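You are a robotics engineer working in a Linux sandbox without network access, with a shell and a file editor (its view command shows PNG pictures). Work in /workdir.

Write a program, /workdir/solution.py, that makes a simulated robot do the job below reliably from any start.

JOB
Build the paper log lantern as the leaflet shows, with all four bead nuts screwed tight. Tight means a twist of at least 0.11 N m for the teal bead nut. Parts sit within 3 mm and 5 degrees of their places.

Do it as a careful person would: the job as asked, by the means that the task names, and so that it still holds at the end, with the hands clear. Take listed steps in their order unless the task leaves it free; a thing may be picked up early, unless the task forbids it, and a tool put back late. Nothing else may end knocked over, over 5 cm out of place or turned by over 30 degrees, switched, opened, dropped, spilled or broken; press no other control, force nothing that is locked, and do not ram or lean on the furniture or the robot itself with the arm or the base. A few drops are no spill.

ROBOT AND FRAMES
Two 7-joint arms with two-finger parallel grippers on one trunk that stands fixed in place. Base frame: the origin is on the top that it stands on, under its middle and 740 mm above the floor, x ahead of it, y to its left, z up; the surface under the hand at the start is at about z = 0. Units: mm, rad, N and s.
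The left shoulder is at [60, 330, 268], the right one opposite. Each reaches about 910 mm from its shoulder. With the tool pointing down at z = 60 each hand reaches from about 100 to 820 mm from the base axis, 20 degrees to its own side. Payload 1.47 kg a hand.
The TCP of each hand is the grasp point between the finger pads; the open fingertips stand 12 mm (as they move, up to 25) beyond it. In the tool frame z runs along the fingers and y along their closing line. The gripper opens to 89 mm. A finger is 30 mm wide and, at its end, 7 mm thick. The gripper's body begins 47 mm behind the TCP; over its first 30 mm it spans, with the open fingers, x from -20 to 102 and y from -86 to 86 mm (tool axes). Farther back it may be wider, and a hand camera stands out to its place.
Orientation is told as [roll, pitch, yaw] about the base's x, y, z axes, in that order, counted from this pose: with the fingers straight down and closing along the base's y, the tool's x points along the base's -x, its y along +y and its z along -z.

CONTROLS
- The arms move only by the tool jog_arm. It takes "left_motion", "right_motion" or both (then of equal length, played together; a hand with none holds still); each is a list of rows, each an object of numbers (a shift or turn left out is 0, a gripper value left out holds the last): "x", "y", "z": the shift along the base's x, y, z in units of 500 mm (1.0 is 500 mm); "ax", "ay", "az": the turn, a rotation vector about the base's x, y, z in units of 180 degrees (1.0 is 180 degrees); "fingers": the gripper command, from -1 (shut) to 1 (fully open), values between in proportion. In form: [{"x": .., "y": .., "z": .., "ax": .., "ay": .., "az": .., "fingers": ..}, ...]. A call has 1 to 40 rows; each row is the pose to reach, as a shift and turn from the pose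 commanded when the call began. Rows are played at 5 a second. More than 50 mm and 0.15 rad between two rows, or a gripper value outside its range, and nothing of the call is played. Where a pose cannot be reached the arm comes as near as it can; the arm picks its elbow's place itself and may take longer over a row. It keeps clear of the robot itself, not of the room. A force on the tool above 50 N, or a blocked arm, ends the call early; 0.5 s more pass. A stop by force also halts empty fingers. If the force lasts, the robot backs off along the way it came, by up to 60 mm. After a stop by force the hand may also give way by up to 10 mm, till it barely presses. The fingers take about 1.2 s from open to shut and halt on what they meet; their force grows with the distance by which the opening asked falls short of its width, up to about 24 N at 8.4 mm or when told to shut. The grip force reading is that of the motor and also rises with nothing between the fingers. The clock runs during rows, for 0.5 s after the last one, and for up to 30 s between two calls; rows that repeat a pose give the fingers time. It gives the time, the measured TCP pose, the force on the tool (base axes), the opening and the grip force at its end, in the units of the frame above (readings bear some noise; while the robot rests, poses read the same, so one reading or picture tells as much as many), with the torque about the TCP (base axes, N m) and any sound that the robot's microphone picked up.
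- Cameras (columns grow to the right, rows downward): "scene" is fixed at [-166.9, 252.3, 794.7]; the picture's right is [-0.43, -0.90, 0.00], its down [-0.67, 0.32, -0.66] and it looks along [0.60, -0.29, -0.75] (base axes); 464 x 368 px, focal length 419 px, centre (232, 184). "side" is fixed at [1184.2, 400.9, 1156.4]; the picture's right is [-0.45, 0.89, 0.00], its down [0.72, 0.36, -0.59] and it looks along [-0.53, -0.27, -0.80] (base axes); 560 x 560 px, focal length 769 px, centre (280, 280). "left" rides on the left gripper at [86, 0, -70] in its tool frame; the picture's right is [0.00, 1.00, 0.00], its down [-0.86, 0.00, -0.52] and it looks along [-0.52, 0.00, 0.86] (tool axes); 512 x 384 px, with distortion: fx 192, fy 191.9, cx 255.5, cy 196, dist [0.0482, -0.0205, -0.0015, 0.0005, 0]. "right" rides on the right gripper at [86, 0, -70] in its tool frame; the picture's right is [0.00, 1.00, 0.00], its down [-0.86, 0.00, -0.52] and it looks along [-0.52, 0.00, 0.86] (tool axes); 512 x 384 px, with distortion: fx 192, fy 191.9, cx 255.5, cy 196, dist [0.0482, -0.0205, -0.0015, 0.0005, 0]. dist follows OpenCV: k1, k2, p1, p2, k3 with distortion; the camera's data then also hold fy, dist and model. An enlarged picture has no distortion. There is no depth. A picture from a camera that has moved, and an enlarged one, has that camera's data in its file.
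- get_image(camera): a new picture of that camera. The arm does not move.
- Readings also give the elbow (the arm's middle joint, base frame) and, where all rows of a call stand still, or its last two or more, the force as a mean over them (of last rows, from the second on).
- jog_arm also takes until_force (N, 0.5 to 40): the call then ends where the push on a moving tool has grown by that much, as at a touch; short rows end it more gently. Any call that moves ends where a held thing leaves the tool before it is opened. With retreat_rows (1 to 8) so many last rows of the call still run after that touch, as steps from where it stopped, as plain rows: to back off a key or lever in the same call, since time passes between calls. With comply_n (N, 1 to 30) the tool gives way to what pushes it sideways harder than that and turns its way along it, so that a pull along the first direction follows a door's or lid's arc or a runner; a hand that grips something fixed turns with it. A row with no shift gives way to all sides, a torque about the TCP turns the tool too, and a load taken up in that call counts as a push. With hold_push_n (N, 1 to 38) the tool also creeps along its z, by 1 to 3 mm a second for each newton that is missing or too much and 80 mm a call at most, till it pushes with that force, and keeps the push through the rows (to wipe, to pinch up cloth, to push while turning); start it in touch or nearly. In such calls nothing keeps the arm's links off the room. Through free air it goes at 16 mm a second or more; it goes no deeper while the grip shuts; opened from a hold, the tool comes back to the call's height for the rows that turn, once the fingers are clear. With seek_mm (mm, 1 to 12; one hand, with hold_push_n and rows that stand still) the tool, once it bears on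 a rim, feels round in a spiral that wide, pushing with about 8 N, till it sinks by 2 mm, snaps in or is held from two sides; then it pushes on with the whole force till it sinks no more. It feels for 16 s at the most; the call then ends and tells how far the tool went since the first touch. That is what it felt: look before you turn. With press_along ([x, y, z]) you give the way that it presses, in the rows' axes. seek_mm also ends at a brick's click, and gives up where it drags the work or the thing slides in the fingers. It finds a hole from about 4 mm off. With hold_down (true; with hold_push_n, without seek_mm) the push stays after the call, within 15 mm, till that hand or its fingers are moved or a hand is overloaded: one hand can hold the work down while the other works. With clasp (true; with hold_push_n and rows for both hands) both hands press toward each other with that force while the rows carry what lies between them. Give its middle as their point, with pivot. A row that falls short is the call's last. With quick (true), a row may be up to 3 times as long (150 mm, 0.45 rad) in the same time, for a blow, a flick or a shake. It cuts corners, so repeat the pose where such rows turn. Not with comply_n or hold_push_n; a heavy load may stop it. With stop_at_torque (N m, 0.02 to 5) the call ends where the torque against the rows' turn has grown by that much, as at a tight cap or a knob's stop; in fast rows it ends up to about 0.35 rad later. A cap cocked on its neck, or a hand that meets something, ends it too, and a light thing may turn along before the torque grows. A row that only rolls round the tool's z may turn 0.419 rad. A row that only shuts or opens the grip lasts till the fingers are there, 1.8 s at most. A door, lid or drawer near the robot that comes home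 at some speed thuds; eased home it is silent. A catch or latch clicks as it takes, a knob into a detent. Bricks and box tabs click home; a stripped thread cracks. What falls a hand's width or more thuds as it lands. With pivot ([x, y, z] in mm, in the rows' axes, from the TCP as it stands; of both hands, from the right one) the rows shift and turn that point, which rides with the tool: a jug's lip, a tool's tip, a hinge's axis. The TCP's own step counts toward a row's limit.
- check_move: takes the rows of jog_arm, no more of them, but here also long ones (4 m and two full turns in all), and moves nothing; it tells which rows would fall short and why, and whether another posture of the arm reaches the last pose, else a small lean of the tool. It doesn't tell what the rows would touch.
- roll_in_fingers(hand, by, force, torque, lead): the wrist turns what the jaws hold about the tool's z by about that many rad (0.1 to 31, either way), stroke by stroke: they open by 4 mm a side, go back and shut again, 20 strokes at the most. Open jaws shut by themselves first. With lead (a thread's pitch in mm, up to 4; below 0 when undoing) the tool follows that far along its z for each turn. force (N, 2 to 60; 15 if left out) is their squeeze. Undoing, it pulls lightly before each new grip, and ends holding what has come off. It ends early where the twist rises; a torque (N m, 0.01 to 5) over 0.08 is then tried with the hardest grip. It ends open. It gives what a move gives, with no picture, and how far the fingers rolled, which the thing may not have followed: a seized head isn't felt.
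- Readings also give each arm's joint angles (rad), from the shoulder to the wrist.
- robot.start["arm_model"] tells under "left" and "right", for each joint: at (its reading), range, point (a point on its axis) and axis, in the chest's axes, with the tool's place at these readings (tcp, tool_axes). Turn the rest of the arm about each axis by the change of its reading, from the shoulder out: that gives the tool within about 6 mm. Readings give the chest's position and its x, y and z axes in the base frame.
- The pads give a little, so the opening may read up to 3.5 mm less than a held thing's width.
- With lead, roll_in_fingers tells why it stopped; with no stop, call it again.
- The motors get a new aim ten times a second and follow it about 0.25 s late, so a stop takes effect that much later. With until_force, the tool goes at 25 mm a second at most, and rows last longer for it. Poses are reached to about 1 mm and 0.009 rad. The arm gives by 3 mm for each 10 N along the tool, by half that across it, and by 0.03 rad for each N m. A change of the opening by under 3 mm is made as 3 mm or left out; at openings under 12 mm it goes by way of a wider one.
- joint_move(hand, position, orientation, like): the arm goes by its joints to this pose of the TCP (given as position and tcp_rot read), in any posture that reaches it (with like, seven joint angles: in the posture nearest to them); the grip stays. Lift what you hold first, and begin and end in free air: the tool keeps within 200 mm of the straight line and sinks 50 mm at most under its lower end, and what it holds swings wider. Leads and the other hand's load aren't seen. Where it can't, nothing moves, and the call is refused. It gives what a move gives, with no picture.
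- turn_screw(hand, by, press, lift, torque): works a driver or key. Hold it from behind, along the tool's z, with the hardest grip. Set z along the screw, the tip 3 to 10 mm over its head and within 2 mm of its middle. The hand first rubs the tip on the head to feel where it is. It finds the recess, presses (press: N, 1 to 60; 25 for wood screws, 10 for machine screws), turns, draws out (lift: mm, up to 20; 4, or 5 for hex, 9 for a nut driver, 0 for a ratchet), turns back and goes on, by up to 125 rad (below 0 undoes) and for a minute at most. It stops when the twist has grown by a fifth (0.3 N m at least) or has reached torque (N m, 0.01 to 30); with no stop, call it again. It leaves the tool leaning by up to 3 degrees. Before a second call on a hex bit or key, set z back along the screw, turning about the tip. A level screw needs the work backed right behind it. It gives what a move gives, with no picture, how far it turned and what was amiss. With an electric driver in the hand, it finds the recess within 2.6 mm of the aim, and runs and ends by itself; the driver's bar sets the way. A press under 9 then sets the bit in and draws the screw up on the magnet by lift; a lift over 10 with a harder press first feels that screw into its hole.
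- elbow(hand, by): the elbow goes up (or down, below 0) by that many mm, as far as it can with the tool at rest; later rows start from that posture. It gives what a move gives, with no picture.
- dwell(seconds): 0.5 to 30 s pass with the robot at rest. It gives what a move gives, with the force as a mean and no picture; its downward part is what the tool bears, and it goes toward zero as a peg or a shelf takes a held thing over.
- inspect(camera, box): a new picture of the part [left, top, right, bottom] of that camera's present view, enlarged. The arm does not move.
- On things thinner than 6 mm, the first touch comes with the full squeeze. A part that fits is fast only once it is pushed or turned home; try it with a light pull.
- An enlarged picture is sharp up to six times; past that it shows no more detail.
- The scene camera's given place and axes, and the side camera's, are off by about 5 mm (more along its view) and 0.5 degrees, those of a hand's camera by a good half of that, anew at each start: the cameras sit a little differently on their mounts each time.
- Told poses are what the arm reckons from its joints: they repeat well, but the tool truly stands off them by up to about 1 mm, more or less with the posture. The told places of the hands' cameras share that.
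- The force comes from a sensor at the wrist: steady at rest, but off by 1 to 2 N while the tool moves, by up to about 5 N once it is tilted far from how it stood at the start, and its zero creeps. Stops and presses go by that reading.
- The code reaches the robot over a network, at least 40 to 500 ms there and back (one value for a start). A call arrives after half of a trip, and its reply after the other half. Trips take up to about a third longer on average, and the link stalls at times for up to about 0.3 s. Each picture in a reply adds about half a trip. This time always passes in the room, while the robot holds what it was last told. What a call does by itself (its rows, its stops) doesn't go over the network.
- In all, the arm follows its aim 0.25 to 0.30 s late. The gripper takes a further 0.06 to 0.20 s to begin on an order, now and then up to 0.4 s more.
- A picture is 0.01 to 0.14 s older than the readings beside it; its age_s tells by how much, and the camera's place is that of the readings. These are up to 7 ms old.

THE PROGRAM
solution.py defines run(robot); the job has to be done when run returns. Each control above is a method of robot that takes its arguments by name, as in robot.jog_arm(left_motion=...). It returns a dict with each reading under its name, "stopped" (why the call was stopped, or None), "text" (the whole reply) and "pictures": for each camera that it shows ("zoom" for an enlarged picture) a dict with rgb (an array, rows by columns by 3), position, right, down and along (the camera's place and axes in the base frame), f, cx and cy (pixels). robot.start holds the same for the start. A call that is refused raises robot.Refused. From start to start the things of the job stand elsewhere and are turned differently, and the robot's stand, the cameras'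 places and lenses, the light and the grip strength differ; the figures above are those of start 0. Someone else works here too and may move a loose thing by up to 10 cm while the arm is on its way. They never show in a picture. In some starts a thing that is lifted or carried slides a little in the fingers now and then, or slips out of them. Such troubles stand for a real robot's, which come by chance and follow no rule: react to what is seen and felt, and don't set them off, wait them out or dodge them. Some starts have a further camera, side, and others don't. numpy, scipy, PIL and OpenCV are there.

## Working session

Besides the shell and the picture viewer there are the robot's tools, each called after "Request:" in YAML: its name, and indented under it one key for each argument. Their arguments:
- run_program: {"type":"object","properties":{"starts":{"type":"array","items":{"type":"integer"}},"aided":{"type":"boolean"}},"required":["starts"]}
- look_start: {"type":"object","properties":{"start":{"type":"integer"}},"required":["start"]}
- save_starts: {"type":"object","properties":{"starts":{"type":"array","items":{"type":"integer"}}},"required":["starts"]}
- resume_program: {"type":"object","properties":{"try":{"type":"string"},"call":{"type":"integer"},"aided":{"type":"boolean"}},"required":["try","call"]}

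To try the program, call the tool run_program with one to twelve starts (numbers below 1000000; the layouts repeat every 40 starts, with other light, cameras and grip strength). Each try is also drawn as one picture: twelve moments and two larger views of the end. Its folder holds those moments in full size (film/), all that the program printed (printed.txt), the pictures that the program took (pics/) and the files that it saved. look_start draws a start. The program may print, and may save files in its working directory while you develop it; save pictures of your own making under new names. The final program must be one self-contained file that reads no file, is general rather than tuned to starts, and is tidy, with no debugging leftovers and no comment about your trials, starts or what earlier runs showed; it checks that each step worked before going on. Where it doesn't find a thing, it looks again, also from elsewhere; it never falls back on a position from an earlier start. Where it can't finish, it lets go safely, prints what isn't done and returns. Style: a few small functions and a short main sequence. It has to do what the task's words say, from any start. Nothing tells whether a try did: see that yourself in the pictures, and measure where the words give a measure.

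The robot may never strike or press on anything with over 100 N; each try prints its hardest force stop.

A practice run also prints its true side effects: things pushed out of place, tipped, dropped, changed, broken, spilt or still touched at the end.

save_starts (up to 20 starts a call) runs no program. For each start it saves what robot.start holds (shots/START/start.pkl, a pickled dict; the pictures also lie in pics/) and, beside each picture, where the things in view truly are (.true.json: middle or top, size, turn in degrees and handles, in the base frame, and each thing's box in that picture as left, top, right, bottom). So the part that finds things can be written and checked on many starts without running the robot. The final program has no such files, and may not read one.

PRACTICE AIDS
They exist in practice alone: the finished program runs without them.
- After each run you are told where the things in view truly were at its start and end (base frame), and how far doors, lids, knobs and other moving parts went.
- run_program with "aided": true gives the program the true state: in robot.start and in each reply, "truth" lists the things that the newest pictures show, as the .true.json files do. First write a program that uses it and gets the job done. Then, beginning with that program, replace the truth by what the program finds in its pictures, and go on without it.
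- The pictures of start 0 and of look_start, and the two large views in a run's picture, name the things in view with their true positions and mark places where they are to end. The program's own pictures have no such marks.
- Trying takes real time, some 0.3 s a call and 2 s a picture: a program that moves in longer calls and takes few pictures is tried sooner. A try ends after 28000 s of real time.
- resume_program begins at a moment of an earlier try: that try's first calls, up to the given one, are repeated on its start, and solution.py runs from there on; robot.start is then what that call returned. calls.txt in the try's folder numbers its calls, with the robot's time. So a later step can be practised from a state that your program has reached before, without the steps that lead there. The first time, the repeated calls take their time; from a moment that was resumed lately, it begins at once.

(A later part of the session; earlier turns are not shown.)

```bash
cd /workdir; ls; ls src; wc -l src/*.py; cat src/10_geom.py src/20_shapes.py src/30_fit.py
```

```text
__pycache__
build.sh
cal1.py
cal2.py
colstat.py
dbg.py
dettest.py
dettest2.py
exp1.py
exp2.py
exp_head.py
fitsheet.py
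kin0.py
leaf.pkl
leafview.py
pics
plantest.py
plantest2.py
runs
shapefit.py
shapefit2.py
shots
solution.py
src
start0
tools.py
trace.py
10_geom.py
20_shapes.py
30_fit.py
35_spot.py
40_chain.py
45_body.py
50_arm.py
60_plan.py
70_look.py
80_work.py
   51 src/10_geom.py
   70 src/20_shapes.py
  142 src/30_fit.py
  101 src/35_spot.py
   69 src/40_chain.py
   95 src/45_body.py
   93 src/50_arm.py
  157 src/60_plan.py
  161 src/70_look.py
  154 src/80_work.py
 1093 total
import cv2
import numpy as np
from scipy.optimize import least_squares
from scipy.spatial.transform import Rotation

# ---------------------------------------------------------------- poses (4 x 4, mm and rad)

DOWN = np.diag([-1.0, 1.0, -1.0, 1.0])      # the tool with its fingers straight down


def pose(position=(0, 0, 0), turn=(0, 0, 0)):
    T = np.eye(4)
    T[:3, :3], T[:3, 3] = Rotation.from_rotvec(turn).as_matrix(), position
    return T


def flat(x, y, z=0.0, yaw=0.0):
    return pose((x, y, z), (0, 0, yaw))


def shifted(T, x=0.0, y=0.0, z=0.0):
    return pose((x, y, z)) @ T


def apply(T, points):
    return points @ np.swapaxes(T[..., :3, :3], -1, -2) + T[..., None, :3, 3]


def yaw_of(T):
    return np.arctan2(T[1, 0], T[0, 0])


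def tilt_of(T):
    return np.arccos(min(1.0, abs(T[2, 2])))


def difference(A, B):
    """The shift and the turn, in base axes, that lead from pose A to pose B."""
    return B[:3, 3] - A[:3, 3], Rotation.from_matrix(B[:3, :3] @ A[:3, :3].T).as_rotvec()


def apart(A, B):
    return np.linalg.norm(A[:2, 3] - B[:2, 3])


def outside(a, b):
    """The signed distance from a corner, given the signed distances from its two sides."""
    return np.hypot(np.maximum(a, 0), np.maximum(b, 0)) + np.minimum(np.maximum(a, b), 0)


inv = np.linalg.inv


# ---------------------------------------------------------------- shapes, as convex point clouds

def ring(radius, z, x=0.0, y=0.0, n=24):
    a = np.arange(n) * 2 * np.pi / n
    return np.stack([x + radius * np.cos(a), y + radius * np.sin(a), np.full(n, float(z))], 1)


def lathe(profile, x=0.0, y=0.0, n=24):
    return np.vstack([ring(radius, z, x, y, n) for radius, z in profile])


def block(xs, ys, zs):
    return np.array([[x, y, z] for x in xs for y in ys for z in zs], float)


def bar(radius, xs, ys, zs):
    """A bar along x with rounded edges, whose middles run through ys and zs."""
    return (block(xs, ys, zs)[:, None] + ring(radius, 0, n=20)[:, [2, 0, 1]]).reshape(-1, 3)


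PITCH = 47.0        # from the middle to a rod or a hole
PLATE = 14.0        # thickness of the base
ROD_TOP = 95.0
LOG = 16.0          # height of a log
FRAME = 6.0         # thickness of the top frame
CORNERS = [(PITCH, PITCH), (-PITCH, -PITCH), (-PITCH, PITCH), (PITCH, -PITCH)]
LOG_BODY = np.vstack([bar(6.1, (-62.8, 62.8), (-2.6, 2.6), (6.1, 9.9)), bar(4.9, (-64, 64), (-2.6, 2.6), (6.1, 9.9))])
HANDLE = [bar(5.6, (-26, 26), [0], [52])] + [lathe([(5.6, FRAME), (5.6, 42)], x, n=12) for x in (-38, 38)]
RODS = [lathe([(2.6, PLATE), (2.6, ROD_TOP - 1.5), (1.8, ROD_TOP)], x, y, 16) for x, y in CORNERS]

SOLIDS = {
    "base": [np.vstack([block((-66, 66), (-66, 66), (0, PLATE - 1)), block((-65, 65), (-65, 65), [PLATE])])] + RODS,
    "frame": [block((-64, 64), (-64, 64), (0, FRAME))] + HANDLE,
    "shade": [lathe([(27, 0), (27, 59)], n=48)],
    "gold": [LOG_BODY],
    "brown": [LOG_BODY],
    "light": [lathe([(19, 0), (19, 15.7)]), lathe([(2.2, 16), (4.6, 22.7), (0.5, 35)], n=12)],
    "nut": [lathe([(12.6, 0), (12.6, 13), (11.7, 15), (9.9, 18), (6.5, 20.5), (2, 22)])],
}
HOLES = [ring(3.5, LOG - 1, x) for x in (-PITCH, PITCH)]
MARKS = {
    "base": [ring(23.6, PLATE + 3)],
    "frame": [ring(3.7, FRAME, x, y) for x, y in CORNERS] + [ring(22, FRAME)],
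    "shade": [ring(23.9, 59, n=48)],
    "gold": HOLES,
    "brown": HOLES,
    "light": [],
    "nut": [],
}


def tip_depth(opening):
    """How far the fingertips stand beyond the TCP."""
    return np.sqrt(55.0 ** 2 - (opening / 2 - 8.5) ** 2) - 30.0


def finger_boxes(opening):
    """Pad, backing, knuckle and link of both fingers, as x, y and z spans in the tool frame."""
    y, tip = opening / 2, tip_depth(opening)
    one = [((-16, 16), (y, y + 7), (tip - 39, tip)),
           ((-8, 8), (y, y + 14), (tip - 45, tip - 8)),
           ((-14, 14), (y + 2, y + 19), (tip - 72, tip - 39)),
           ((-8, 8), (y + 15, y + 36), (tip - 80, tip - 48)),
           ((-8, 8), (y + 25, y + 48), (tip - 100, tip - 58))]
    return one + [(xs, (-ys[1], -ys[0]), zs) for xs, ys, zs in one]


PALM = ((-21, 30), (-52, 52), (-75, -47))


# ---------------------------------------------------------------- pictures and edge fitting

class View:
    """A picture with its camera. mount corrects the told place of the camera, in the camera's own frame."""

    def __init__(self, picture, mount=np.eye(4)):
        self.rgb = picture["rgb"]
        self.focal = np.array([picture["f"], picture.get("fy", picture["f"])])
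        self.centre = np.array([picture["cx"], picture["cy"]])
        self.dist = picture.get("dist")
        self.told = np.eye(4)
        self.told[:3] = np.stack([picture[k] for k in ("right", "down", "along", "position")], 1)
        self.mount = mount
        self.hiding = []        # convex clouds that stand in front of everything
        self.others = []        # convex clouds that hide what is lower than they are

    @property
    def camera(self):
        return self.told @ self.mount

    def project(self, points, camera=None):
        camera = self.camera if camera is None else camera
        local = (points - camera[:3, 3]) @ camera[:3, :3]
        xy = local[..., :2] / np.maximum(local[..., 2:], 1.0)
        if self.dist is not None:
            k1, k2, p1, p2, k3 = self.dist
            x, y, r2 = xy[..., 0], xy[..., 1], np.minimum((xy ** 2).sum(-1), 3.2)
            gain = 1 + r2 * (k1 + r2 * (k2 + r2 * k3))
            xy = np.stack([x * gain + p2 * r2, y * gain + p1 * r2], -1) + \
                2 * xy * np.clip(p1 * y + p2 * x, -0.02, 0.02)[..., None]
        return np.clip(xy * self.focal + self.centre, -9000, 9000)

    def contains(self, uv, border=1):
        return ((uv > border) & (uv < np.array(self.rgb.shape[1::-1]) - 1 - border)).all(-1)

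    def sample(self, image, uv):
        return cv2.remap(image, uv.astype(np.float32), None, cv2.INTER_LINEAR)

    def cover(self, clouds, grow=2):
        """A picture of the greatest height of the clouds that cover each pixel."""
        heights = np.full(self.rgb.shape[:2], -99, np.float32)
        for cloud in sorted(clouds, key=lambda c: c[:, 2].max()):
            hull = cv2.convexHull(self.project(cloud).round().astype(np.int32))
            cv2.fillConvexPoly(heights, hull, float(cloud[:, 2].max()))
        return cv2.dilate(heights, np.ones((2 * grow + 1,) * 2))


def outline(view, cloud, T, count):
    """Points of a convex cloud (own frame) along its outline in the view, with the outward normals there."""
    uv = view.project(apply(T, cloud))
    loop = cv2.convexHull(uv.astype(np.float32), returnPoints=False).ravel()
    loop = np.r_[loop, loop[0]]
    steps = np.diff(uv[loop], axis=0)
    along = np.r_[0, np.cumsum(np.linalg.norm(np.diff(cloud[loop], axis=0), axis=1))]
    at = (np.arange(count) + 0.5) * along[-1] / count
    points = np.stack([np.interp(at, along, cloud[loop, k]) for k in range(3)], 1)
    normals = steps[np.searchsorted(along, at) - 1][:, ::-1] * (1, -1)
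    return points, normals / (np.linalg.norm(normals, axis=1, keepdims=True) + 1e-9)


def edge_profiles(view, pieces, T, reach):
    """For the visible outline points: the strength of a colour edge at each distance (mm) across the outline."""
    points, normals = map(np.vstack, zip(*[outline(view, piece, T, 48) for piece in pieces]))
    world = apply(T, points[None])[0]
    uv = view.project(world)
    seen = view.contains(uv, 4)
    u, v = np.where(seen[:, None], uv, 0).round().astype(int).T
    seen &= view.cover(view.hiding, 3)[v, u] < -90
    seen &= view.cover(view.others)[v, u] < world[:, 2] + 3
    points, normals, world, uv = points[seen], normals[seen], world[seen], uv[seen]
    scale = view.focal[0] / ((world - view.camera[:3, 3]) @ view.camera[:3, 2])
    offsets = np.arange(-reach - 0.4, reach + 0.5, 0.2)
    if not len(points):
        return points, normals, uv, scale, np.zeros((0, len(offsets) - 4))
    colour = 1.6 * np.log(cv2.GaussianBlur(view.rgb.astype(np.float32), (0, 0), 0.8) + 120)
    colour = 2.5 * colour - 1.5 * colour.mean(2, keepdims=True)
    strip = view.sample(colour, uv[:, None] + (scale[:, None] * offsets)[..., None] * normals[:, None])
    strength = np.linalg.norm(strip[:, 4:] + strip[:, 3:-1] - strip[:, 1:-3] - strip[:, :-4], axis=2)
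    return points, normals, uv, scale, strength * np.maximum(1, 5 / scale)[:, None]


def search_edges(view, pieces, T, reach, turn):
    """The level shift and turn of the pose that puts most of the outline on edges."""
    points, normals, uv, scale, strength = edge_profiles(view, pieces, T, 2 * reach)
    if len(points) < 10:
        return T
    strength = cv2.blur(strength / (strength + 0.3), (3, 1))
    units = [shifted(T, x=1), shifted(T, y=1), T @ flat(0, 0, 0, 0.01)]
    slopes = np.stack([((view.project(apply(U, points)) - uv) * normals).sum(1) / scale for U in units])
    line = np.linspace(-reach, reach, int(3 * reach) | 1)
    grid = block(line, line, np.linspace(-turn, turn, int(turn * 200) | 1) * 100 * (turn > 0))
    index = np.clip(((grid @ slopes + 2 * reach) / 0.2).round().astype(int), 0, strength.shape[1] - 1)
    x, y, yaw = grid[strength[np.arange(len(points)), index].sum(1).argmax()]
    return shifted(T, x, y) @ flat(0, 0, 0, yaw / 100)


def match_edges(view, pieces, T, reach):
    """The clearest edge near each outline point, and the share of points that have one."""
    points, normals, uv, scale, strength = edge_profiles(view, pieces, T, reach)
    offsets = np.arange(strength.shape[1]) * 0.2 - reach
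    peaks = (strength[:, 1:-1] >= strength[:, :-2]) & (strength[:, 1:-1] >= strength[:, 2:])
    best = (peaks * (strength * np.exp(-0.5 * (offsets / reach) ** 2))[:, 1:-1]).argmax(1) + 1
    before, peak, after = (strength[np.arange(len(best)), best + k] for k in (-1, 0, 1))
    good = (peak > 0.12) & (peak >= before) & (peak >= after)
    found = offsets[best] + 0.1 * (after - before) / (2 * peak - before - after + 1e-6)
    uv = uv + (found * scale)[:, None] * normals
    return points[good], normals[good] / scale[good, None], uv[good], len(points)


def fit(views, pieces, starts, spread, mount_spread=(), windows=(2.5, 1.5, 1.2)):
    """Fit the pose of a shape to the edges in the views, and the camera's mount too if it has a spread.
    starts tells where each view shows the shape; spread, how far it may be from there along and about its axes.
    Gives the pose and the share of the outline that lies on edges."""
    spread, first, first_mount = np.r_[spread, mount_spread], starts[0], views[0].mount
    x = np.zeros(len(spread))

    def unpack(x):
        step = np.r_[x * spread, np.zeros(6)]
        return first @ pose(step[:3], step[3:6]), first_mount @ pose(step[6:9], step[9:12])

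    def misses(x):
        T, mount = unpack(x)
        return np.concatenate([((view.project(apply(T, points), view.told @ mount) - uv) * normals).sum(1)
                               for view, (points, normals, uv, _) in zip(views, matches)])

    for window in windows:
        matches = [match_edges(view, pieces, start, window) for view, start in zip(views, starts)]
        for _ in range(3):
            weights = 1 / np.hypot(window / 5, misses(x)) / 2
            x = least_squares(lambda x: np.r_[misses(x) * weights, x], x, method="lm", max_nfev=60).x
        T, mount = unpack(x)
        starts = [T] * len(views)
        for view in views:
            view.mount = mount
    return T, (np.abs(misses(x)) < 0.5).sum() / max(20, sum(match[3] for match in matches))


LYING = (5, 5, 0.01, 1e-4, 1e-4, 0.1)       # spread of a part that lies flat on something
ROUND = (5, 5, 0.01, 1e-4, 1e-4, 1e-4)
MOUNT = (3, 3, 3, 0.008, 0.008, 0.008)
```

```bash
cd /workdir; cat src/35_spot.py src/40_chain.py src/45_body.py src/50_arm.py
```

```text
# ---------------------------------------------------------------- spotting things by colour and size

COLOURS = {     # log of red over green, of green over blue, and of the brightness, all against the table
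    "table": (0, 0, -0.1), "black": (0, 0, -1.6), "light": (0.01, 0.03, 0.42), "base": (0.26, 0.22, -0.2),
    "brown": (0.3, 0.38, -0.2), "frame": (0.15, 0.28, 0.2), "gold": (0.21, 0.8, 0.15), "shade": (0.7, -0.07, -0.5),
    "nut": (-0.55, -0.01, -0.1)}
FOOTPRINTS = {  # two heights at which to look, half length, half width, rounding, number of turns to try
    "base": ((3, 12), 66, 66, 0, 12), "frame": ((1, 5), 64, 64, 0, 24), "shade": ((3, 57), 27, 27, 27, 1),
    "gold": ((6, 10), 64, 9, 0, 24), "brown": ((6, 10), 64, 9, 0, 24), "light": ((2, 14), 19, 19, 19, 1),
    "nut": ((3, 14), 13, 13, 13, 1)}
ALIKE = {"base": ("base", "brown"), "brown": ("base", "brown"), "frame": ("frame", "gold")}
LEAN = 0.477    # of the leaflet
PANELS = {42: (-153, -30, 125), 122: (-153, -51, 51, 153), 210: (-153, -51, 51, 153)}    # its pictures, row by row


class Chart:
    """A square of the table, on which views are laid out as if seen from above."""

    def __init__(self, middle, half, step):
        self.step, line = step, np.arange(-half, half + 1, step)
        self.xy = np.stack(np.meshgrid(middle[0] + line, middle[1] + line), -1)

    def holds(self, points):
        return ((points[:, :2] > self.xy[0, 0] + 15) & (points[:, :2] < self.xy[-1, -1] - 15)).all()

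    def colours(self, view, z):
        """The colour of each cell against the table's, and whether the view shows the cell."""
        points = np.dstack([self.xy, np.full(self.xy.shape[:2], z)])
        uv = view.project(points)
        seen = view.contains(uv) & (view.sample(view.cover(view.hiding), uv) <= -99)
        seen &= (points - view.camera[:3, 3]) @ view.camera[:3, 2] > 20
        logs = np.log(view.sample(view.rgb, uv).astype(np.float32) + 8)
        colour = np.dstack([logs[..., 0] - logs[..., 1], logs[..., 1] - logs[..., 2], logs.max(2)])
        plain = seen & (np.abs(colour[..., :2]).max(2) < 0.14) & (colour[..., 2] > 4.1)
        if plain.sum() < 50:
            return colour, seen & False
        colour -= np.median(colour[plain], 0)
        weight, size = (plain & (np.abs(colour[..., 2]) < 0.3)).astype(np.float32), (int(130 / self.step),) * 2
        colour[..., 2] -= cv2.blur(colour[..., 2] * weight, size) / (cv2.blur(weight, size) + 0.05)
        return colour, seen

    def matches(self, view, z, names):
        """The cells whose nearest colour is one of the named, and the cells that the view shows."""
        colour, seen = self.colours(view, z)
        misses = (colour[:, :, None] - np.float32(list(COLOURS.values()))) ** 2 @ np.float32((1, 1, 0.2))
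        return seen & np.isin(misses.argmin(2), [list(COLOURS).index(name) for name in names]), seen

    def stencil(self, half, yaw):
        """The coordinates, in a frame turned by yaw, of the cells round a cell."""
        line = np.arange(-(half // self.step), half // self.step + 1) * self.step
        x, y = np.meshgrid(line, line)
        return x * np.cos(yaw) + y * np.sin(yaw), y * np.cos(yaw) - x * np.sin(yaw)


def average(image, mask):
    return cv2.filter2D(image.astype(np.float32), -1, mask / np.float32(mask.sum()), borderType=cv2.BORDER_CONSTANT)


def spot(view, kind, chart, least=0.6):
    """The places, with their scores, where a view shows the colour and size of a kind of part."""
    heights, length, width, rounding, turns = FOOTPRINTS[kind]
    (low, seen), (high, seen_high) = (chart.matches(view, z, ALIKE.get(kind, [kind])) for z in heights)
    mine, hidden = low & high, ~(seen & seen_high)
    handle = chart.matches(view, 53, ["gold"])[0] if kind == "frame" else None
    yaws, scores = np.arange(turns) * np.pi / 24, []
    for yaw in yaws:
        x, y = chart.stencil(np.hypot(length, width) + 20, yaw)
        out = outside(np.abs(x) - length + rounding, np.abs(y) - width + rounding) - rounding
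        score = average(mine, out < -1.5) - average(mine + 0.4 * hidden, (out > 3) & (out < 13))
        if kind == "frame":
            score += 0.1 * average(handle, (np.abs(x) < 32) & (np.abs(y) < 6))
        scores.append(cv2.GaussianBlur(score, (0, 0), 2 / chart.step))
    scores = np.array(scores)
    best, found = scores.max(0), []
    while best.max() > least and len(found) < 8:
        cell = np.unravel_index(best.argmax(), best.shape)
        found.append((flat(*chart.xy[cell], 0, yaws[scores[:, cell[0], cell[1]].argmax()]), best[cell]))
        local = np.abs((chart.xy - chart.xy[cell]) @ found[-1][0][:2, :2])
        best[(local[..., 0] < length + width) & (local[..., 1] < 2 * width + 6)] = 0
    return found


def spot_leaflet(views, chart):
    """The pose of the middle of the leaflet's lower edge (y to the back) that best fits its rows of pictures."""
    yaws = np.arange(72) * np.pi / 36
    scores = np.zeros((len(yaws),) + chart.xy.shape[:2])
    for row, columns in PANELS.items():
        ink, paper = 0, 0
        for view in views:
            colour, seen = chart.colours(view, row * np.cos(LEAN))
            warmth = colour[..., 0] + colour[..., 1]
            ink = ink + seen * np.clip((warmth - 0.08) / 0.08, -1, 1)
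            paper = paper - 1.0 * (seen & (warmth > 0.08))
        for k, yaw in enumerate(yaws):
            x, y = chart.stencil(250, yaw)
            off, on_row = np.abs(x[..., None] - columns).min(2), np.abs(y - row * np.sin(LEAN)) < 7
            scores[k] += average(ink, on_row & (off < 22)) + 2 * average(paper, on_row & (off > 38) & (np.abs(x) < 225))
    k, row, column = np.unravel_index(scores.argmax(), scores.shape)
    return flat(*chart.xy[row, column], 0, yaws[k]), scores.max()


# ---------------------------------------------------------------- the arm's kinematics

class Chain:
    """Forward and inverse kinematics of one arm, for many postures at a time."""

    def __init__(self, model, chest):
        self.limits = np.array(model["range"])
        self.points, self.axes = np.array(model["point"]) + chest, np.array(model["axis"])
        self.axes /= np.linalg.norm(self.axes, axis=1, keepdims=True)
        tool = np.eye(4)
        tool[:3] = np.c_[Rotation.from_matrix(np.transpose(model["tool_axes"])).as_matrix(), model["tcp"] + chest]
        upright = self.links(-np.array([model["at"]]))[0]
        self.points = apply(upright, self.points[:, None])[:, 0]
        self.axes = np.einsum("jab,jb->ja", upright[:, :3, :3], self.axes)
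        self.home = upright[6] @ tool
        self.shoulder = self.points[0]
        self.signs = np.sign(self.axes.sum(1))

    def links(self, q):
        """How each link is displaced from the upright arm: N x 7 poses."""
        turns = Rotation.from_rotvec((q[..., None] * self.axes).reshape(-1, 3)).as_matrix().reshape(-1, 7, 3, 3)
        T = np.tile(np.eye(4), (len(q), 7, 1, 1))
        T[..., :3, :3], T[..., :3, 3] = turns, self.points - (turns @ self.points[..., None])[..., 0]
        for j in range(1, 7):
            T[:, j] = T[:, j - 1] @ T[:, j]
        return T

    def tool(self, q):
        return self.links(q)[:, 6] @ self.home

    def solve(self, goals, q, rounds=25):
        """The postures nearest to q that reach the goals, and which of them do."""
        for _ in range(rounds):
            links = self.links(q)
            tool = links[:, 6] @ self.home
            turn = Rotation.from_matrix(goals[:, :3, :3] @ tool[:, :3, :3].transpose(0, 2, 1)).as_rotvec()
            error = np.c_[(goals[:, :3, 3] - tool[:, :3, 3]) / 300, turn]
            axes = np.einsum("njab,jb->nja", links[..., :3, :3], self.axes)
            arms = (tool[:, None, :3, 3] - apply(links, self.points[:, None])[:, :, 0]) / 300
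            J = np.concatenate([np.cross(axes, arms), axes], 2)
            step = (J @ np.linalg.solve(J.transpose(0, 2, 1) @ J + 2e-3 * np.eye(6), error[..., None]))[..., 0]
            q = q + step / np.maximum(1, np.abs(step).max(1, keepdims=True) / 0.4)
        return q, np.linalg.norm(error, axis=1) < 2e-3

    def postures(self, goals, swing):
        """Elbow-up postures for the goals, with the elbow swung sideways by swing, and which of them exist."""
        wrist = goals[:, :3, 3] - 247 * goals[:, :3, 2] - self.shoulder
        heading, reach = np.arctan2(wrist[:, 1], wrist[:, 0]), np.hypot(wrist[:, 0], wrist[:, 1]) - 76
        span = np.clip(np.hypot(reach, wrist[:, 2]), 140, 635)
        upper = np.arctan2(reach, wrist[:, 2]) - np.arccos((span ** 2 - 34600) / (595 * span)) - 0.18
        bend = 3.54 - np.arccos((211900 - span ** 2) / 209100)
        lean = np.arctan2(goals[:, 0, 2] * np.cos(heading) + goals[:, 1, 2] * np.sin(heading), -goals[:, 2, 2])
        spin = np.arctan2(goals[:, 1, 0], goals[:, 0, 0]) - heading
        q = np.stack([heading + swing, upper, -swing + 0 * upper, bend, 0 * upper,
                      np.pi - upper - bend - lean, -spin], 1) * self.signs
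        q, found = self.solve(goals, q)
        q[:, ::2] = (q[:, ::2] + np.pi) % (2 * np.pi) - np.pi
        return q, found & (self.room(q) > 0.08)

    def raised(self, first, last, reach):
        """The posture with these first and last joints that holds the tool high and upright, reach from the shoulder."""
        q = self.postures((flat(self.shoulder[0] + reach, self.shoulder[1], 420) @ DOWN)[None], 0.0)[0][0]
        return np.r_[first, q[1:6], last]

    def room(self, q):
        """How far the joints are from their ends, the stretched elbow counting as one."""
        return np.minimum(np.minimum(q - self.limits[:, 0], self.limits[:, 1] - q).min(1), q[:, 3] - 0.6)


# ---------------------------------------------------------------- keeping clear: the robot as balls, things as boxes

ARM_BALLS = np.array([      # link, middle (upright right arm, from its shoulder) and radius
    (0, 0, -10, 0, 54), (1, 0, 35, 0, 52), (1, 0, 70, 0, 52), (1, 0, 85, 60, 42), (1, 0, 60, 120, 47),
    (1, 0, 10, 160, 52), (1, 0, 0, 200, 48), (2, 10, 0, 240, 50), (2, 52, 20, 293, 50), (3, 52, -50, 293, 50),
    (3, 20, -65, 340, 44), (3, -25, -20, 385, 48), (3, -25, 0, 420, 46), (4, -25, 0, 470, 46),
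    (4, -25, -35, 515, 36), (4, -25, -70, 560, 30), (4, -25, -85, 600, 28), (4, -25, -62, 635, 44),
    (5, -25, 10, 635, 46), (5, -60, 10, 650, 46), (5, -101, 0, 650, 44), (5, -101, 0, 690, 44)], float)
HAND_BALLS = np.array(      # middle (tool frame) and radius
    [(5, y, z, 29) for y in (-28, 0, 28) for z in (-72, -105)] +
    [(0, -15, -140, 42), (0, 15, -140, 42), (0, 0, -170, 42), (-42, 0, -90, 20), (-42, 0, -112, 20),
     (94, 0, -84, 26), (68, 0, -103, 18), (44, 0, -118, 18)], float)


def fill(spans, radius):
    """Balls that fill a box."""
    lines = [np.linspace(low + radius, high - radius, max(1, round((high - low) / radius / 1.8)))
             for low, high in spans]
    middles = block(*lines)
    return np.c_[middles, np.full(len(middles), radius * 1.1)]


def hand_balls(opening):
    fingers = [fill(spans, min(high - low for low, high in spans) / 2) for spans in finger_boxes(opening)]
    return np.vstack(fingers + [HAND_BALLS])


def carried(T, balls):
    middles = apply(T, balls[:, :3])
    return np.concatenate([middles, np.broadcast_to(balls[:, 3:], middles.shape[:-1] + (1,))], -1)


def arm_balls(chain, q):
    upright = ARM_BALLS[:, 1:4] * (1, -np.sign(chain.shoulder[1]), 1) + chain.shoulder
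    middles = apply(chain.links(q)[:, ARM_BALLS[:, 0].astype(int)], upright[:, None])[:, :, 0]
    return np.concatenate([middles, np.broadcast_to(ARM_BALLS[:, 4:], middles.shape[:-1] + (1,))], -1)


def post(start, end, radius):
    """A row of balls."""
    middles = np.linspace(start, end, int(np.linalg.norm(np.subtract(end, start)) / radius) + 2)
    return np.c_[middles, np.full(len(middles), radius)]


def box(T, spans, rounding=0.0):
    """An obstacle: the inverse pose of its middle, its half sizes, the radius of its upright edges, its top."""
    return inv(T @ pose(np.mean(spans, 1))), np.ptp(spans, axis=1) / 2, rounding, apply(T, block(*spans))[:, 2].max()


def drum(T, radius, low, high):
    return box(T, ((-radius, radius), (-radius, radius), (low, high)), radius)


def bulk(kind, T):
    """The obstacles that a part makes."""
    if kind == "base":
        return [box(T, ((-66, 66), (-66, 66), (0, PLATE)))] + [drum(T @ flat(*xy), 3, 0, ROD_TOP) for xy in CORNERS]
    if kind == "frame":
        return [box(T, ((-64, 64), (-64, 64), (0, FRAME))), box(T, ((-44, 44), (-6, 6), (0, 58)), 6)]
    if kind in ("gold", "brown"):
        return [box(T, ((-64, 64), (-9, 9), (0, LOG)))]
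    return [drum(T, piece[:, 0].max(), 0, piece[:, 2].max()) for piece in SOLIDS[kind]]


def room_bulk(leaflet):
    """The leaflet, the table, the walls and what stands in the back corners."""
    return [box(leaflet @ pose(turn=(-LEAN, 0, 0)), ((-230, 230), (-12, 60), (0, 322))),
            box(leaflet, ((-230, 230), (120, 220), (0, 288))),
            box(leaflet, ((-2000, 2000), (-2000, 2000), (-200, -10))),
            box(leaflet, ((-2000, 2000), (190, 2000), (0, 2000))),
            box(leaflet, ((-2000, -780), (-2000, 2000), (0, 2000))),
            box(leaflet, ((-650, -440), (60, 220), (0, 200))), box(leaflet, ((460, 650), (70, 220), (0, 100)))]


MAST = [drum(flat(-5, 0), 50, 0, 90), box(flat(0, 0), ((-107, 72), (-27, 27), (88, 108)), 25),
        drum(pose((-8, 0, 100), (0, -0.25, 0)), 20, 0, 900)]
MAST_BALLS = np.vstack([post((-5, 0, 20), (-5, 0, 60), 52), post((-80, 0, 98), (50, 0, 98), 28),
                        post((-8, 0, 100), (-160, 0, 700), 22)])


def clearance(balls, boxes):
    """The least gap, up to 50 mm, between a set of balls and the boxes, for each set."""
    least, bottoms = np.full(balls.shape[:-1], 50.0), balls[..., 2] - balls[..., 3]
    for into, half, rounding, top in boxes:
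        low = bottoms < top + 25
        x, y, z = (np.abs(apply(into, balls[low][:, :3])) - half + (rounding, rounding, 0)).T
        least[low] = np.minimum(least[low], outside(outside(x, y) - rounding, z) - balls[low][:, 3])
    return least.min(-1)


def ball_clearance(balls, others):
    between = np.linalg.norm(balls[..., None, :3] - others[:, :3], axis=-1)
    return (between - balls[..., 3:] - others[:, 3]).min((-1, -2))


# ---------------------------------------------------------------- driving an arm

class Trouble(Exception):
    """A step went otherwise than planned."""


class Arm:
    def __init__(self, robot, name, readings):
        self.robot, self.name, self.readings = robot, name, readings
        self.chain = Chain(readings["arm_model"][name], np.array(readings["chest position"]))
        self.column = post(self.chain.shoulder * (1, 1, 0) + (0, 0, 15), self.chain.shoulder, 58)
        self.lens = View(readings["pictures"][name])
        self.camera_in_tool = inv(self.tool) @ self.lens.told
        self.mount = np.eye(4)      # correction to the told place of the camera
        self.aim = self.tool        # the pose last commanded
        self.held = None            # the part in the fingers, in the tool's frame
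        self.resting = self.q       # the posture in which the arm waits

    def reading(self, key):
        return np.array(self.readings[self.name + "_" + key])

    @property
    def tool(self):
        turn = Rotation.from_euler("xyz", self.reading("tcp_rot")).as_rotvec()
        return pose(self.reading("position"), turn) @ DOWN

    @property
    def q(self):
        return self.reading("joint angles")

    @property
    def opening(self):
        return float(self.reading("grip_width"))

    def balls(self, q):
        return np.vstack([self.column, arm_balls(self.chain, q[None])[0],
                          carried(self.chain.tool(q[None])[0], hand_balls(self.opening))])

    def is_at(self, goal, distance, angle):
        shift, turn = difference(self.tool, goal)
        return np.linalg.norm(shift) < distance and np.linalg.norm(turn) < angle

    def call(self, control, goal, **arguments):
        """Run a control that is to end at the goal. Tells whether it did."""
        try:
            reply = getattr(self.robot, control)(**arguments)
        except self.robot.Refused as refusal:
            raise Trouble(f"{control} was refused: {refusal}")
        self.readings.update(reply)
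        TRACE(self, control, arguments, reply)
        there = not reply["stopped"] and self.is_at(goal, 4, 0.04)
        self.aim = goal if there else self.tool
        return there

    def jog(self, goal, step=25.0, rest=0, fingers=None, **options):
        """Go straight to a pose, step mm a row, and stay for some more rows."""
        shift, turn = difference(self.aim, goal)
        count = int(min(40 - rest, max(np.linalg.norm(shift) / step, np.linalg.norm(turn) / 0.13) + 1))
        rows = [dict(zip(("x", "y", "z", "ax", "ay", "az"), (np.r_[shift / 500, turn / np.pi] * min(k / count, 1)).tolist()))
                for k in range(1, count + rest + 1)]
        if fingers is not None:
            rows[0]["fingers"] = float(np.clip(fingers / 44.35 - 1, -1, 1))
        return self.call("jog_arm", goal, **{self.name + "_motion": rows}, **options)

    def move(self, goal, step=25.0, **options):
        if not self.jog(goal, step, **options):
            raise Trouble(f"the hand did not get to its place ({self.readings['stopped']})")

    def fingers(self, opening):
        self.jog(self.aim, rest=1, fingers=opening)

    def swing_to(self, q):
        """Go by the joints to a posture."""
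        goal = self.chain.tool(q[None])[0]
        angles = Rotation.from_matrix((goal @ DOWN)[:3, :3]).as_euler("xyz")
        if not self.call("joint_move", goal, hand=self.name, position=goal[:3, 3].tolist(),
                         orientation=angles.tolist(), like=q.tolist()):
            raise Trouble(f"the arm did not get to its place ({self.readings['stopped']})")

    def in_own_view(self):
        """The parts of the hand that its camera sees."""
        return [apply(self.tool, block(*spans)) for spans in finger_boxes(self.opening) + [PALM]]

    def look(self, points):
        """A picture from the hand's camera, enlarged round the points."""
        uv = self.lens.project(points, self.tool @ self.camera_in_tool)
        low, high = np.clip(uv.min(0) - 14, 0, (420, 310)), np.minimum(uv.max(0) + 14, (511, 383))
        box = np.r_[low, np.maximum(high, low + 30)].round().tolist()
        view = View(self.robot.inspect(camera=self.name, box=box)["pictures"]["zoom"], self.mount)
        view.hiding = self.in_own_view()
        return view
```

```bash
cd /workdir; cat src/60_plan.py src/70_look.py
```

```text
# ---------------------------------------------------------------- what is known, and planning

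GRIPS = {       # width, height of the fingertips and of the touch over the part's foot, room on each side when open
    "light": (38, 6.5, 11, 6), "shade": (54, 28, 45, 7), "gold": (18, 1.5, 8, 5), "brown": (18, 1.5, 8, 5),
    "frame": (11, 40, 52, 8), "nut": (25, 3, 8, 5), "base": (47, 15, 17, 6)}
OBLONG = ("gold", "brown", "frame", "base")
HIGH = 150.0    # how far the hand backs off from a grip before it travels
TILTS = (0.0, 0.15, 0.3, 0.42, 0.54, 0.66, 0.78)


class Part:
    def __init__(self, kind, T):
        self.kind, self.T = kind, T
        self.trust, self.sharpness = 0.0, 0.0       # how sure it is that the part is there, and just where

    @property
    def pieces(self):
        return SOLIDS[self.kind] + MARKS[self.kind]

    @property
    def clouds(self):
        return [apply(self.T, piece) for piece in SOLIDS[self.kind]]


def open_width(kind):
    return GRIPS[kind][0] + 2 * GRIPS[kind][3]


def part_balls(kind):
    clouds = [np.stack([piece.min(0), piece.max(0)], 1) for piece in SOLIDS[kind]]
    return np.vstack([fill(spans, np.clip(np.ptp(spans, axis=1).min() / 2, 6, 13)) for spans in clouds])


def grasps(kind, tilts):
    """Poses of the tool, in the part's frame, that grip a part."""
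    width, floor, touch, _ = GRIPS[kind]
    half, poses = open_width(kind) / 2 + 7, []
    for tilt in tilts:
        for heading in np.arange(24 if tilt else 1 if kind in OBLONG else 12) * np.pi / 12:
            lean = np.array([np.cos(heading), np.sin(heading), 0])
            z = lean * np.sin(tilt) - (0, 0, np.cos(tilt))
            y = np.cross(z, (1, 0, 0) if kind in OBLONG else lean)
            if abs(y[2]) > 0.42 and kind != "frame":
                continue
            for y in (y / np.linalg.norm(y), -y / np.linalg.norm(y)):
                G = np.eye(4)
                G[:3, :3] = np.c_[np.cross(y, z), y, z]
                height = floor - apply(G, block((-16, 16), (-half, half), [tip_depth(width)]))[:, 2].min()
                pad = G[:3, 0] * np.clip(-25 * G[2, 0], -8, 8)
                pad += z * (touch - height - pad[2]) / z[2]
                poses.append(shifted(G, -pad[0], -pad[1], height))
    return np.array(poses)


def backed(T, distance):
    return T @ pose((0, 0, -distance))


class Bench:
    """The two arms and what is known of the things round them."""

    def __init__(self, robot):
        self.robot, self.readings = robot, dict(robot.start)
        self.arms = [Arm(robot, name, self.readings) for name in ("left", "right")]
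        self.cameras = list(robot.start["pictures"])
        self.leaflet, self.base = None, None
        self.loose = []     # parts on the table
        self.built = []     # parts on the base, in its frame

    def other(self, arm):
        return self.arms[arm is self.arms[0]]

    def trusted(self):
        return [part for part in self.loose if part.trust > 0.6]

    def lantern(self):
        return [self.base] + [Part(part.kind, self.base.T @ part.T) for part in self.built] if self.base else []

    def parts(self, but=None):
        return [part for part in self.loose + self.lantern() if part is not but]

    def obstacles(self, but=None):
        return MAST + room_bulk(self.leaflet) + [b for part in self.parts(but) for b in bulk(part.kind, part.T)]

    def gaps(self, arm, q, hand, obstacles, other=None):
        """For each posture, the gap from the hand to the obstacles; the arm and the robot itself count as nearer."""
        hands, arms = carried(arm.chain.tool(q), hand), arm_balls(arm.chain, q)
        other = self.other(arm).balls(self.other(arm).resting if other is None else other)
        coarse = hands[:, hand[:, 3] > 6]
        return np.min([clearance(hands, obstacles), clearance(arms[:, 3:], obstacles) - 10,
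                       ball_clearance(coarse, np.vstack([other, arm.column])) - 12, ball_clearance(arms, other) - 15], 0)

    def choose(self, arm, goals, hand, obstacles, bonus=0.0, rise=HIGH):
        """Of the goals for the tool, the one that is best reached along the tool's z.
        Gives its score, its index and the posture at the start of that way; None if there is none."""
        backs = np.array([0, 0.07, 0.16, 0.3, 0.5, 0.75, 1]) * rise
        ways = np.stack([backed(goals, back) for back in backs], 1)
        low, found = arm.chain.postures(goals, 0.0)
        index = np.flatnonzero(found & (np.abs(low[:, 6]) < 2.85))
        if not len(index):
            return None
        q, found = arm.chain.postures(ways[index].reshape(-1, 4, 4), 0.0)
        gaps = np.where(found, self.gaps(arm, q, hand, obstacles), -99).reshape(len(index), -1).min(1)
        q = q.reshape(len(index), -1, 7)
        gaps[np.abs(np.diff(q, axis=1)).max((1, 2)) > 0.8] = -99
        room = arm.chain.room(low[index])
        scores = np.minimum(gaps, 6) + 0.1 * np.minimum(gaps, 20) + 8 * np.minimum(room, 0.5) - \
            0.2 * np.abs(q[:, -1, 6] - arm.q[6]) + np.broadcast_to(bonus, len(goals))[index]
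        best = np.where(gaps > 1, scores, -np.inf).argmax()
        return (scores[best], index[best], q[best, -1]) if gaps[best] > 1 else None

    def plan_grip(self, arm, part, tilts):
        """The best grasp of a part: its score, the tool's pose in the part's frame and the posture to start from."""
        candidates = grasps(part.kind, tilts)
        if len(tilts) > 1 and part.kind in ("gold", "brown"):
            candidates = np.vstack([shifted(candidates, x) for x in (0, -42, 42)])
        leans = np.arccos(-candidates[:, 2, 2].clip(-1, 1)) + 10 * candidates[:, 2, 1] ** 2 + np.abs(candidates[:, 0, 3]) / 200
        found = self.choose(arm, part.T @ candidates, hand_balls(open_width(part.kind)), self.obstacles(part), -10 * leans)
        return found and (found[0], candidates[found[1]], found[2])

    def rest_posture(self, arm):
        """A posture that is clear of the room and far from the work."""
        q = np.array([arm.chain.raised(heading, 0.0, reach) for heading in np.arange(-2.0, 2.1, 0.1)
                      for reach in (220, 300)])
        balls = np.concatenate([arm_balls(arm.chain, q)[:, 3:], carried(arm.chain.tool(q), HAND_BALLS)], 1)
        work = apply(self.leaflet, np.array([[0, -250, 0]]))[0]
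        busy = post(self.other(arm).chain.shoulder + (0, 0, 150), work + (0, 0, 400), 100)
        scores = 5 * np.minimum(clearance(balls, MAST + room_bulk(self.leaflet)), 50) + ball_clearance(balls, busy)
        return q[(scores + 0.5 * np.linalg.norm(arm.chain.tool(q)[:, :2, 3] - work[:2], axis=1)).argmax()]

    def rest(self, arm):
        if np.abs(arm.resting - arm.q)[:6].max() > 0.1:
            self.travel(arm, arm.resting)

    def travel(self, arm, q):
        """Go to a posture by a clear way, over higher postures if need be."""
        hand, obstacles = hand_balls(arm.opening), self.obstacles()
        if arm.held:
            hand = np.vstack([hand, carried(arm.held.T, part_balls(arm.held.kind))])

        def gap(*route):
            way = np.vstack([np.linspace(a, b, 16) for a, b in zip(route, route[1:])])
            return self.gaps(arm, way, hand, obstacles, self.other(arm).q).min()

        routes = [[q]]
        for reach in (380, 260):
            first, last = (arm.chain.raised(end[0], end[6], reach) for end in (arm.q, q))
            routes += [[first, q], [last, q], [first, last, q], [first, np.r_[last[:6], first[6]], last, q]]
        enough = min(12, gap(arm.q, arm.q) - 2, gap(q, q) - 2)
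        route = next((route for route in routes if gap(arm.q, *route) > enough), None)
        if route is None:
            raise Trouble("there is no clear way for the arm")
        for goal in route:
            for between in np.linspace(arm.q, goal, int(abs(goal[0] - arm.q[0]) / 1.1) + 2)[1:]:
                arm.swing_to(between)


# ---------------------------------------------------------------- looking

COUNTS = {"base": 1, "frame": 1, "shade": 1, "gold": 4, "brown": 4, "light": 1, "nut": 4}
NAMES = {"base": "base", "frame": "top frame", "shade": "shade", "gold": "gold log", "brown": "brown log",
         "light": "tea light", "nut": "bead nut"}
BALL = 1.1 * lathe([(0, -1), (0.7, -0.7), (1, 0), (0.7, 0.7), (0, 1)], n=8)


def wide_view(bench, camera, picture=None):
    """A whole picture, with what the robot and the leaflet hide in it marked."""
    view = View(picture or bench.robot.get_image(camera=camera)["pictures"][camera])
    balls = [MAST_BALLS]
    for arm in bench.arms:
        if arm.name == camera:
            view.mount, view.hiding = arm.mount, arm.in_own_view()
        balls.append(arm.balls(arm.q)[:len(arm.column) + 14 if arm.name == camera else None])
    view.hiding += [ball[:3] + BALL * ball[3] for ball in np.vstack(balls)
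                    if (ball[:3] - view.camera[:3, 3]) @ view.camera[:3, 2] > 1.3 * ball[3]]
    return view


def covers(part, T, margin):
    """Whether a place lies on a part's footprint."""
    return (np.abs((inv(part.T) @ T)[:2, 3]) < np.array(FOOTPRINTS[part.kind][1:3]) + margin).all()


def note(bench, view, chart, weight):
    """Bring the loose parts up to date with a view. Sightings raise the trust in a part, misses lower it."""
    view.hiding.append(apply(bench.leaflet, np.vstack([block((-228, 228), (-14, 200), [0]),
                                                       block((-228, 228), (125, 160), [285])])))
    if bench.base:
        view.hiding.append(np.vstack([cloud for part in bench.lantern() for cloud in part.clouds]))
    for kind in COUNTS:
        unseen = [part for part in bench.loose if part.kind == kind]
        for T, score in spot(view, kind, chart):
            x, y = (inv(bench.leaflet) @ T)[:2, 3]
            plates = [part for part in bench.loose if part.kind in ("base", "frame") and part.kind != kind]
            if abs(x) > 600 or not -640 < y < 120 or any(covers(part, T, 8) for part in plates if part.trust > 0.2):
                continue
            part = min(unseen, key=lambda part: apart(part.T, T), default=None)
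            if part and apart(part.T, T) < 26:
                unseen.remove(part)
            else:
                part = Part(kind, T)
                bench.loose.append(part)
            if weight * score > part.sharpness or apart(part.T, T) > 8 / weight ** 2:
                part.T, part.sharpness = T, weight * score
            part.trust = min(1.0, part.trust + weight * (score - 0.45) * 2)
        for part in unseen:
            cloud = part.clouds[0][::3]
            uv = view.project(cloud)
            others = [cloud for other in bench.loose if other is not part and other.trust > 0.2 for cloud in other.clouds]
            if chart.holds(cloud) and view.contains(uv, 6).all() and \
                    view.sample(view.cover(view.hiding + others), uv[None]).max() < cloud[:, 2].max() + 5:
                part.trust -= weight * 1.2
    bench.loose = [part for part in bench.loose if part.trust > 0]


def missing(bench):
    """The kinds of which fewer parts are known than there must be."""
    return [kind for kind, count in COUNTS.items()
            if sum(part.kind == kind for part in bench.lantern() + bench.trusted()) < count]


def outlooks(bench):
    """Arms and postures from which a hand's camera sees much of the table."""
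    for x, y, spin in ((-150, -280, 2.4), (150, -280, 0), (350, -150, -2.4), (-350, -150, 0),
                       (300, -450, 1.2), (-300, -450, -1.2)):
        for arm in bench.arms:
            towards = apply(bench.leaflet, np.array([[x, y, 0]]))[0] - arm.chain.shoulder
            heading = np.arctan2(towards[1], towards[0])
            yield arm, arm.chain.raised(heading, spin, np.clip(np.hypot(*towards[:2]), 280, 520))


def survey(bench):
    """Look over the table, from more and more places, till every part is known."""
    chart = Chart(apply(bench.leaflet, np.array([[0, -260, 0]]))[0], 600, 4)
    for arm in bench.arms:
        bench.rest(arm)
    for camera in bench.cameras:
        note(bench, wide_view(bench, camera), chart, 0.5)
    for arm, q in outlooks(bench):
        if not missing(bench):
            return
        try:
            bench.travel(arm, q)
        except Trouble:
            continue
        note(bench, wide_view(bench, arm.name), chart, 0.7)


def glance(bench, arm, part):
    """Look at the table round a part. Gives the part as it lies now, even if it was moved."""
    old = part.T
    note(bench, wide_view(bench, arm.name), Chart(old[:2, 3], 210, 3), 1.0)
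    near = [other for other in bench.trusted() if other.kind == part.kind and apart(other.T, old) < 150]
    if not near:
        raise Trouble(f"the {NAMES[part.kind]} is gone from its place")
    return min(near, key=lambda other: apart(other.T, old))


def close_view(bench, arm, part):
    view = arm.look(np.vstack(part.clouds))
    view.hiding += Part(arm.held.kind, arm.tool @ arm.held.T).clouds if arm.held else []
    view.others = [cloud for other in bench.parts(part) if apart(other.T, part.T) < 250 for cloud in other.clouds]
    return view


def locate(view, part, reach=7.0):
    """Where a view shows a part that lies flat, and the share of its outline that fits."""
    oblong = part.kind in OBLONG
    start = search_edges(view, part.pieces, part.T, reach, 0.09 * oblong)
    T, share = fit([view], part.pieces, [start], LYING if oblong else ROUND)
    SHOW("locate", view, part, T, share)
    return flat(T[0, 3], T[1, 3], part.T[2, 3], yaw_of(T)), share


def measure(bench, arm, part):
    """Fit the place of a part on the table, or of the base, in an enlarged picture."""
    T, share = locate(close_view(bench, arm, part), part)
    if share < 0.4:
        raise Trouble(f"the {NAMES[part.kind]} is not where it was seen")
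    part.T, part.sharpness = T, 2.0


def measure_held(arm):
    """Fit the place of a held part in the tool's frame."""
    held = arm.held
    part = Part(held.kind, arm.tool @ held.T)
    view = arm.look(np.vstack(part.clouds))
    start = search_edges(view, part.pieces, part.T, 4.0, 0)
    T, share = fit([view], part.pieces, [start], (5, 2, 2, 0.03, 0.06, 0.03 if held.kind in OBLONG else 1e-4))
    SHOW("held", view, part, T, share)
    if share < 0.35:
        raise Trouble(f"the {NAMES[held.kind]} is not in the fingers as it was gripped")
    held.T = inv(arm.tool) @ T


def calibrate(bench, arm):
    """Find how the hand's camera sits, from pictures of a large part taken at several turns of the wrist."""
    bench.rest(bench.other(arm))
    for part in [bench.base] + [part for part in bench.trusted() if part.kind == "frame"]:
        goals = np.array([part.T @ flat(0, 0, 165, yaw) @ DOWN for yaw in np.arange(24) * np.pi / 12])
        q, found = arm.chain.postures(goals, 0.0)
        q = q[found & (bench.gaps(arm, q, hand_balls(88), bench.obstacles()) > 12) & (np.abs(q[:, 6]) < 2.7)]
        if len(q) > 8 and np.ptp(q[:, 6]) > 2.8:
            break
    else:
        return
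    views, starts = [], []
    for posture in q[q[:, 6].argsort()][np.linspace(0, len(q) - 1, 3).astype(int)]:
        bench.travel(arm, posture)
        views.append(close_view(bench, arm, part))
        part.T = locate(views[-1], part, 12.0)[0]
        starts.append(part.T)
    T, share = fit(views, part.pieces, starts, LYING, MOUNT, (4, 4, 3, 2, 1.5, 1.2))
    print("calibration", arm.name, part.kind, share, views[0].mount[:3, 3].round(2), np.degrees(Rotation.from_matrix(views[0].mount[:3, :3]).as_rotvec()).round(2))
    if share > 0.5:
        arm.mount, part.T = views[0].mount, flat(T[0, 3], T[1, 3], 0, yaw_of(T))
```

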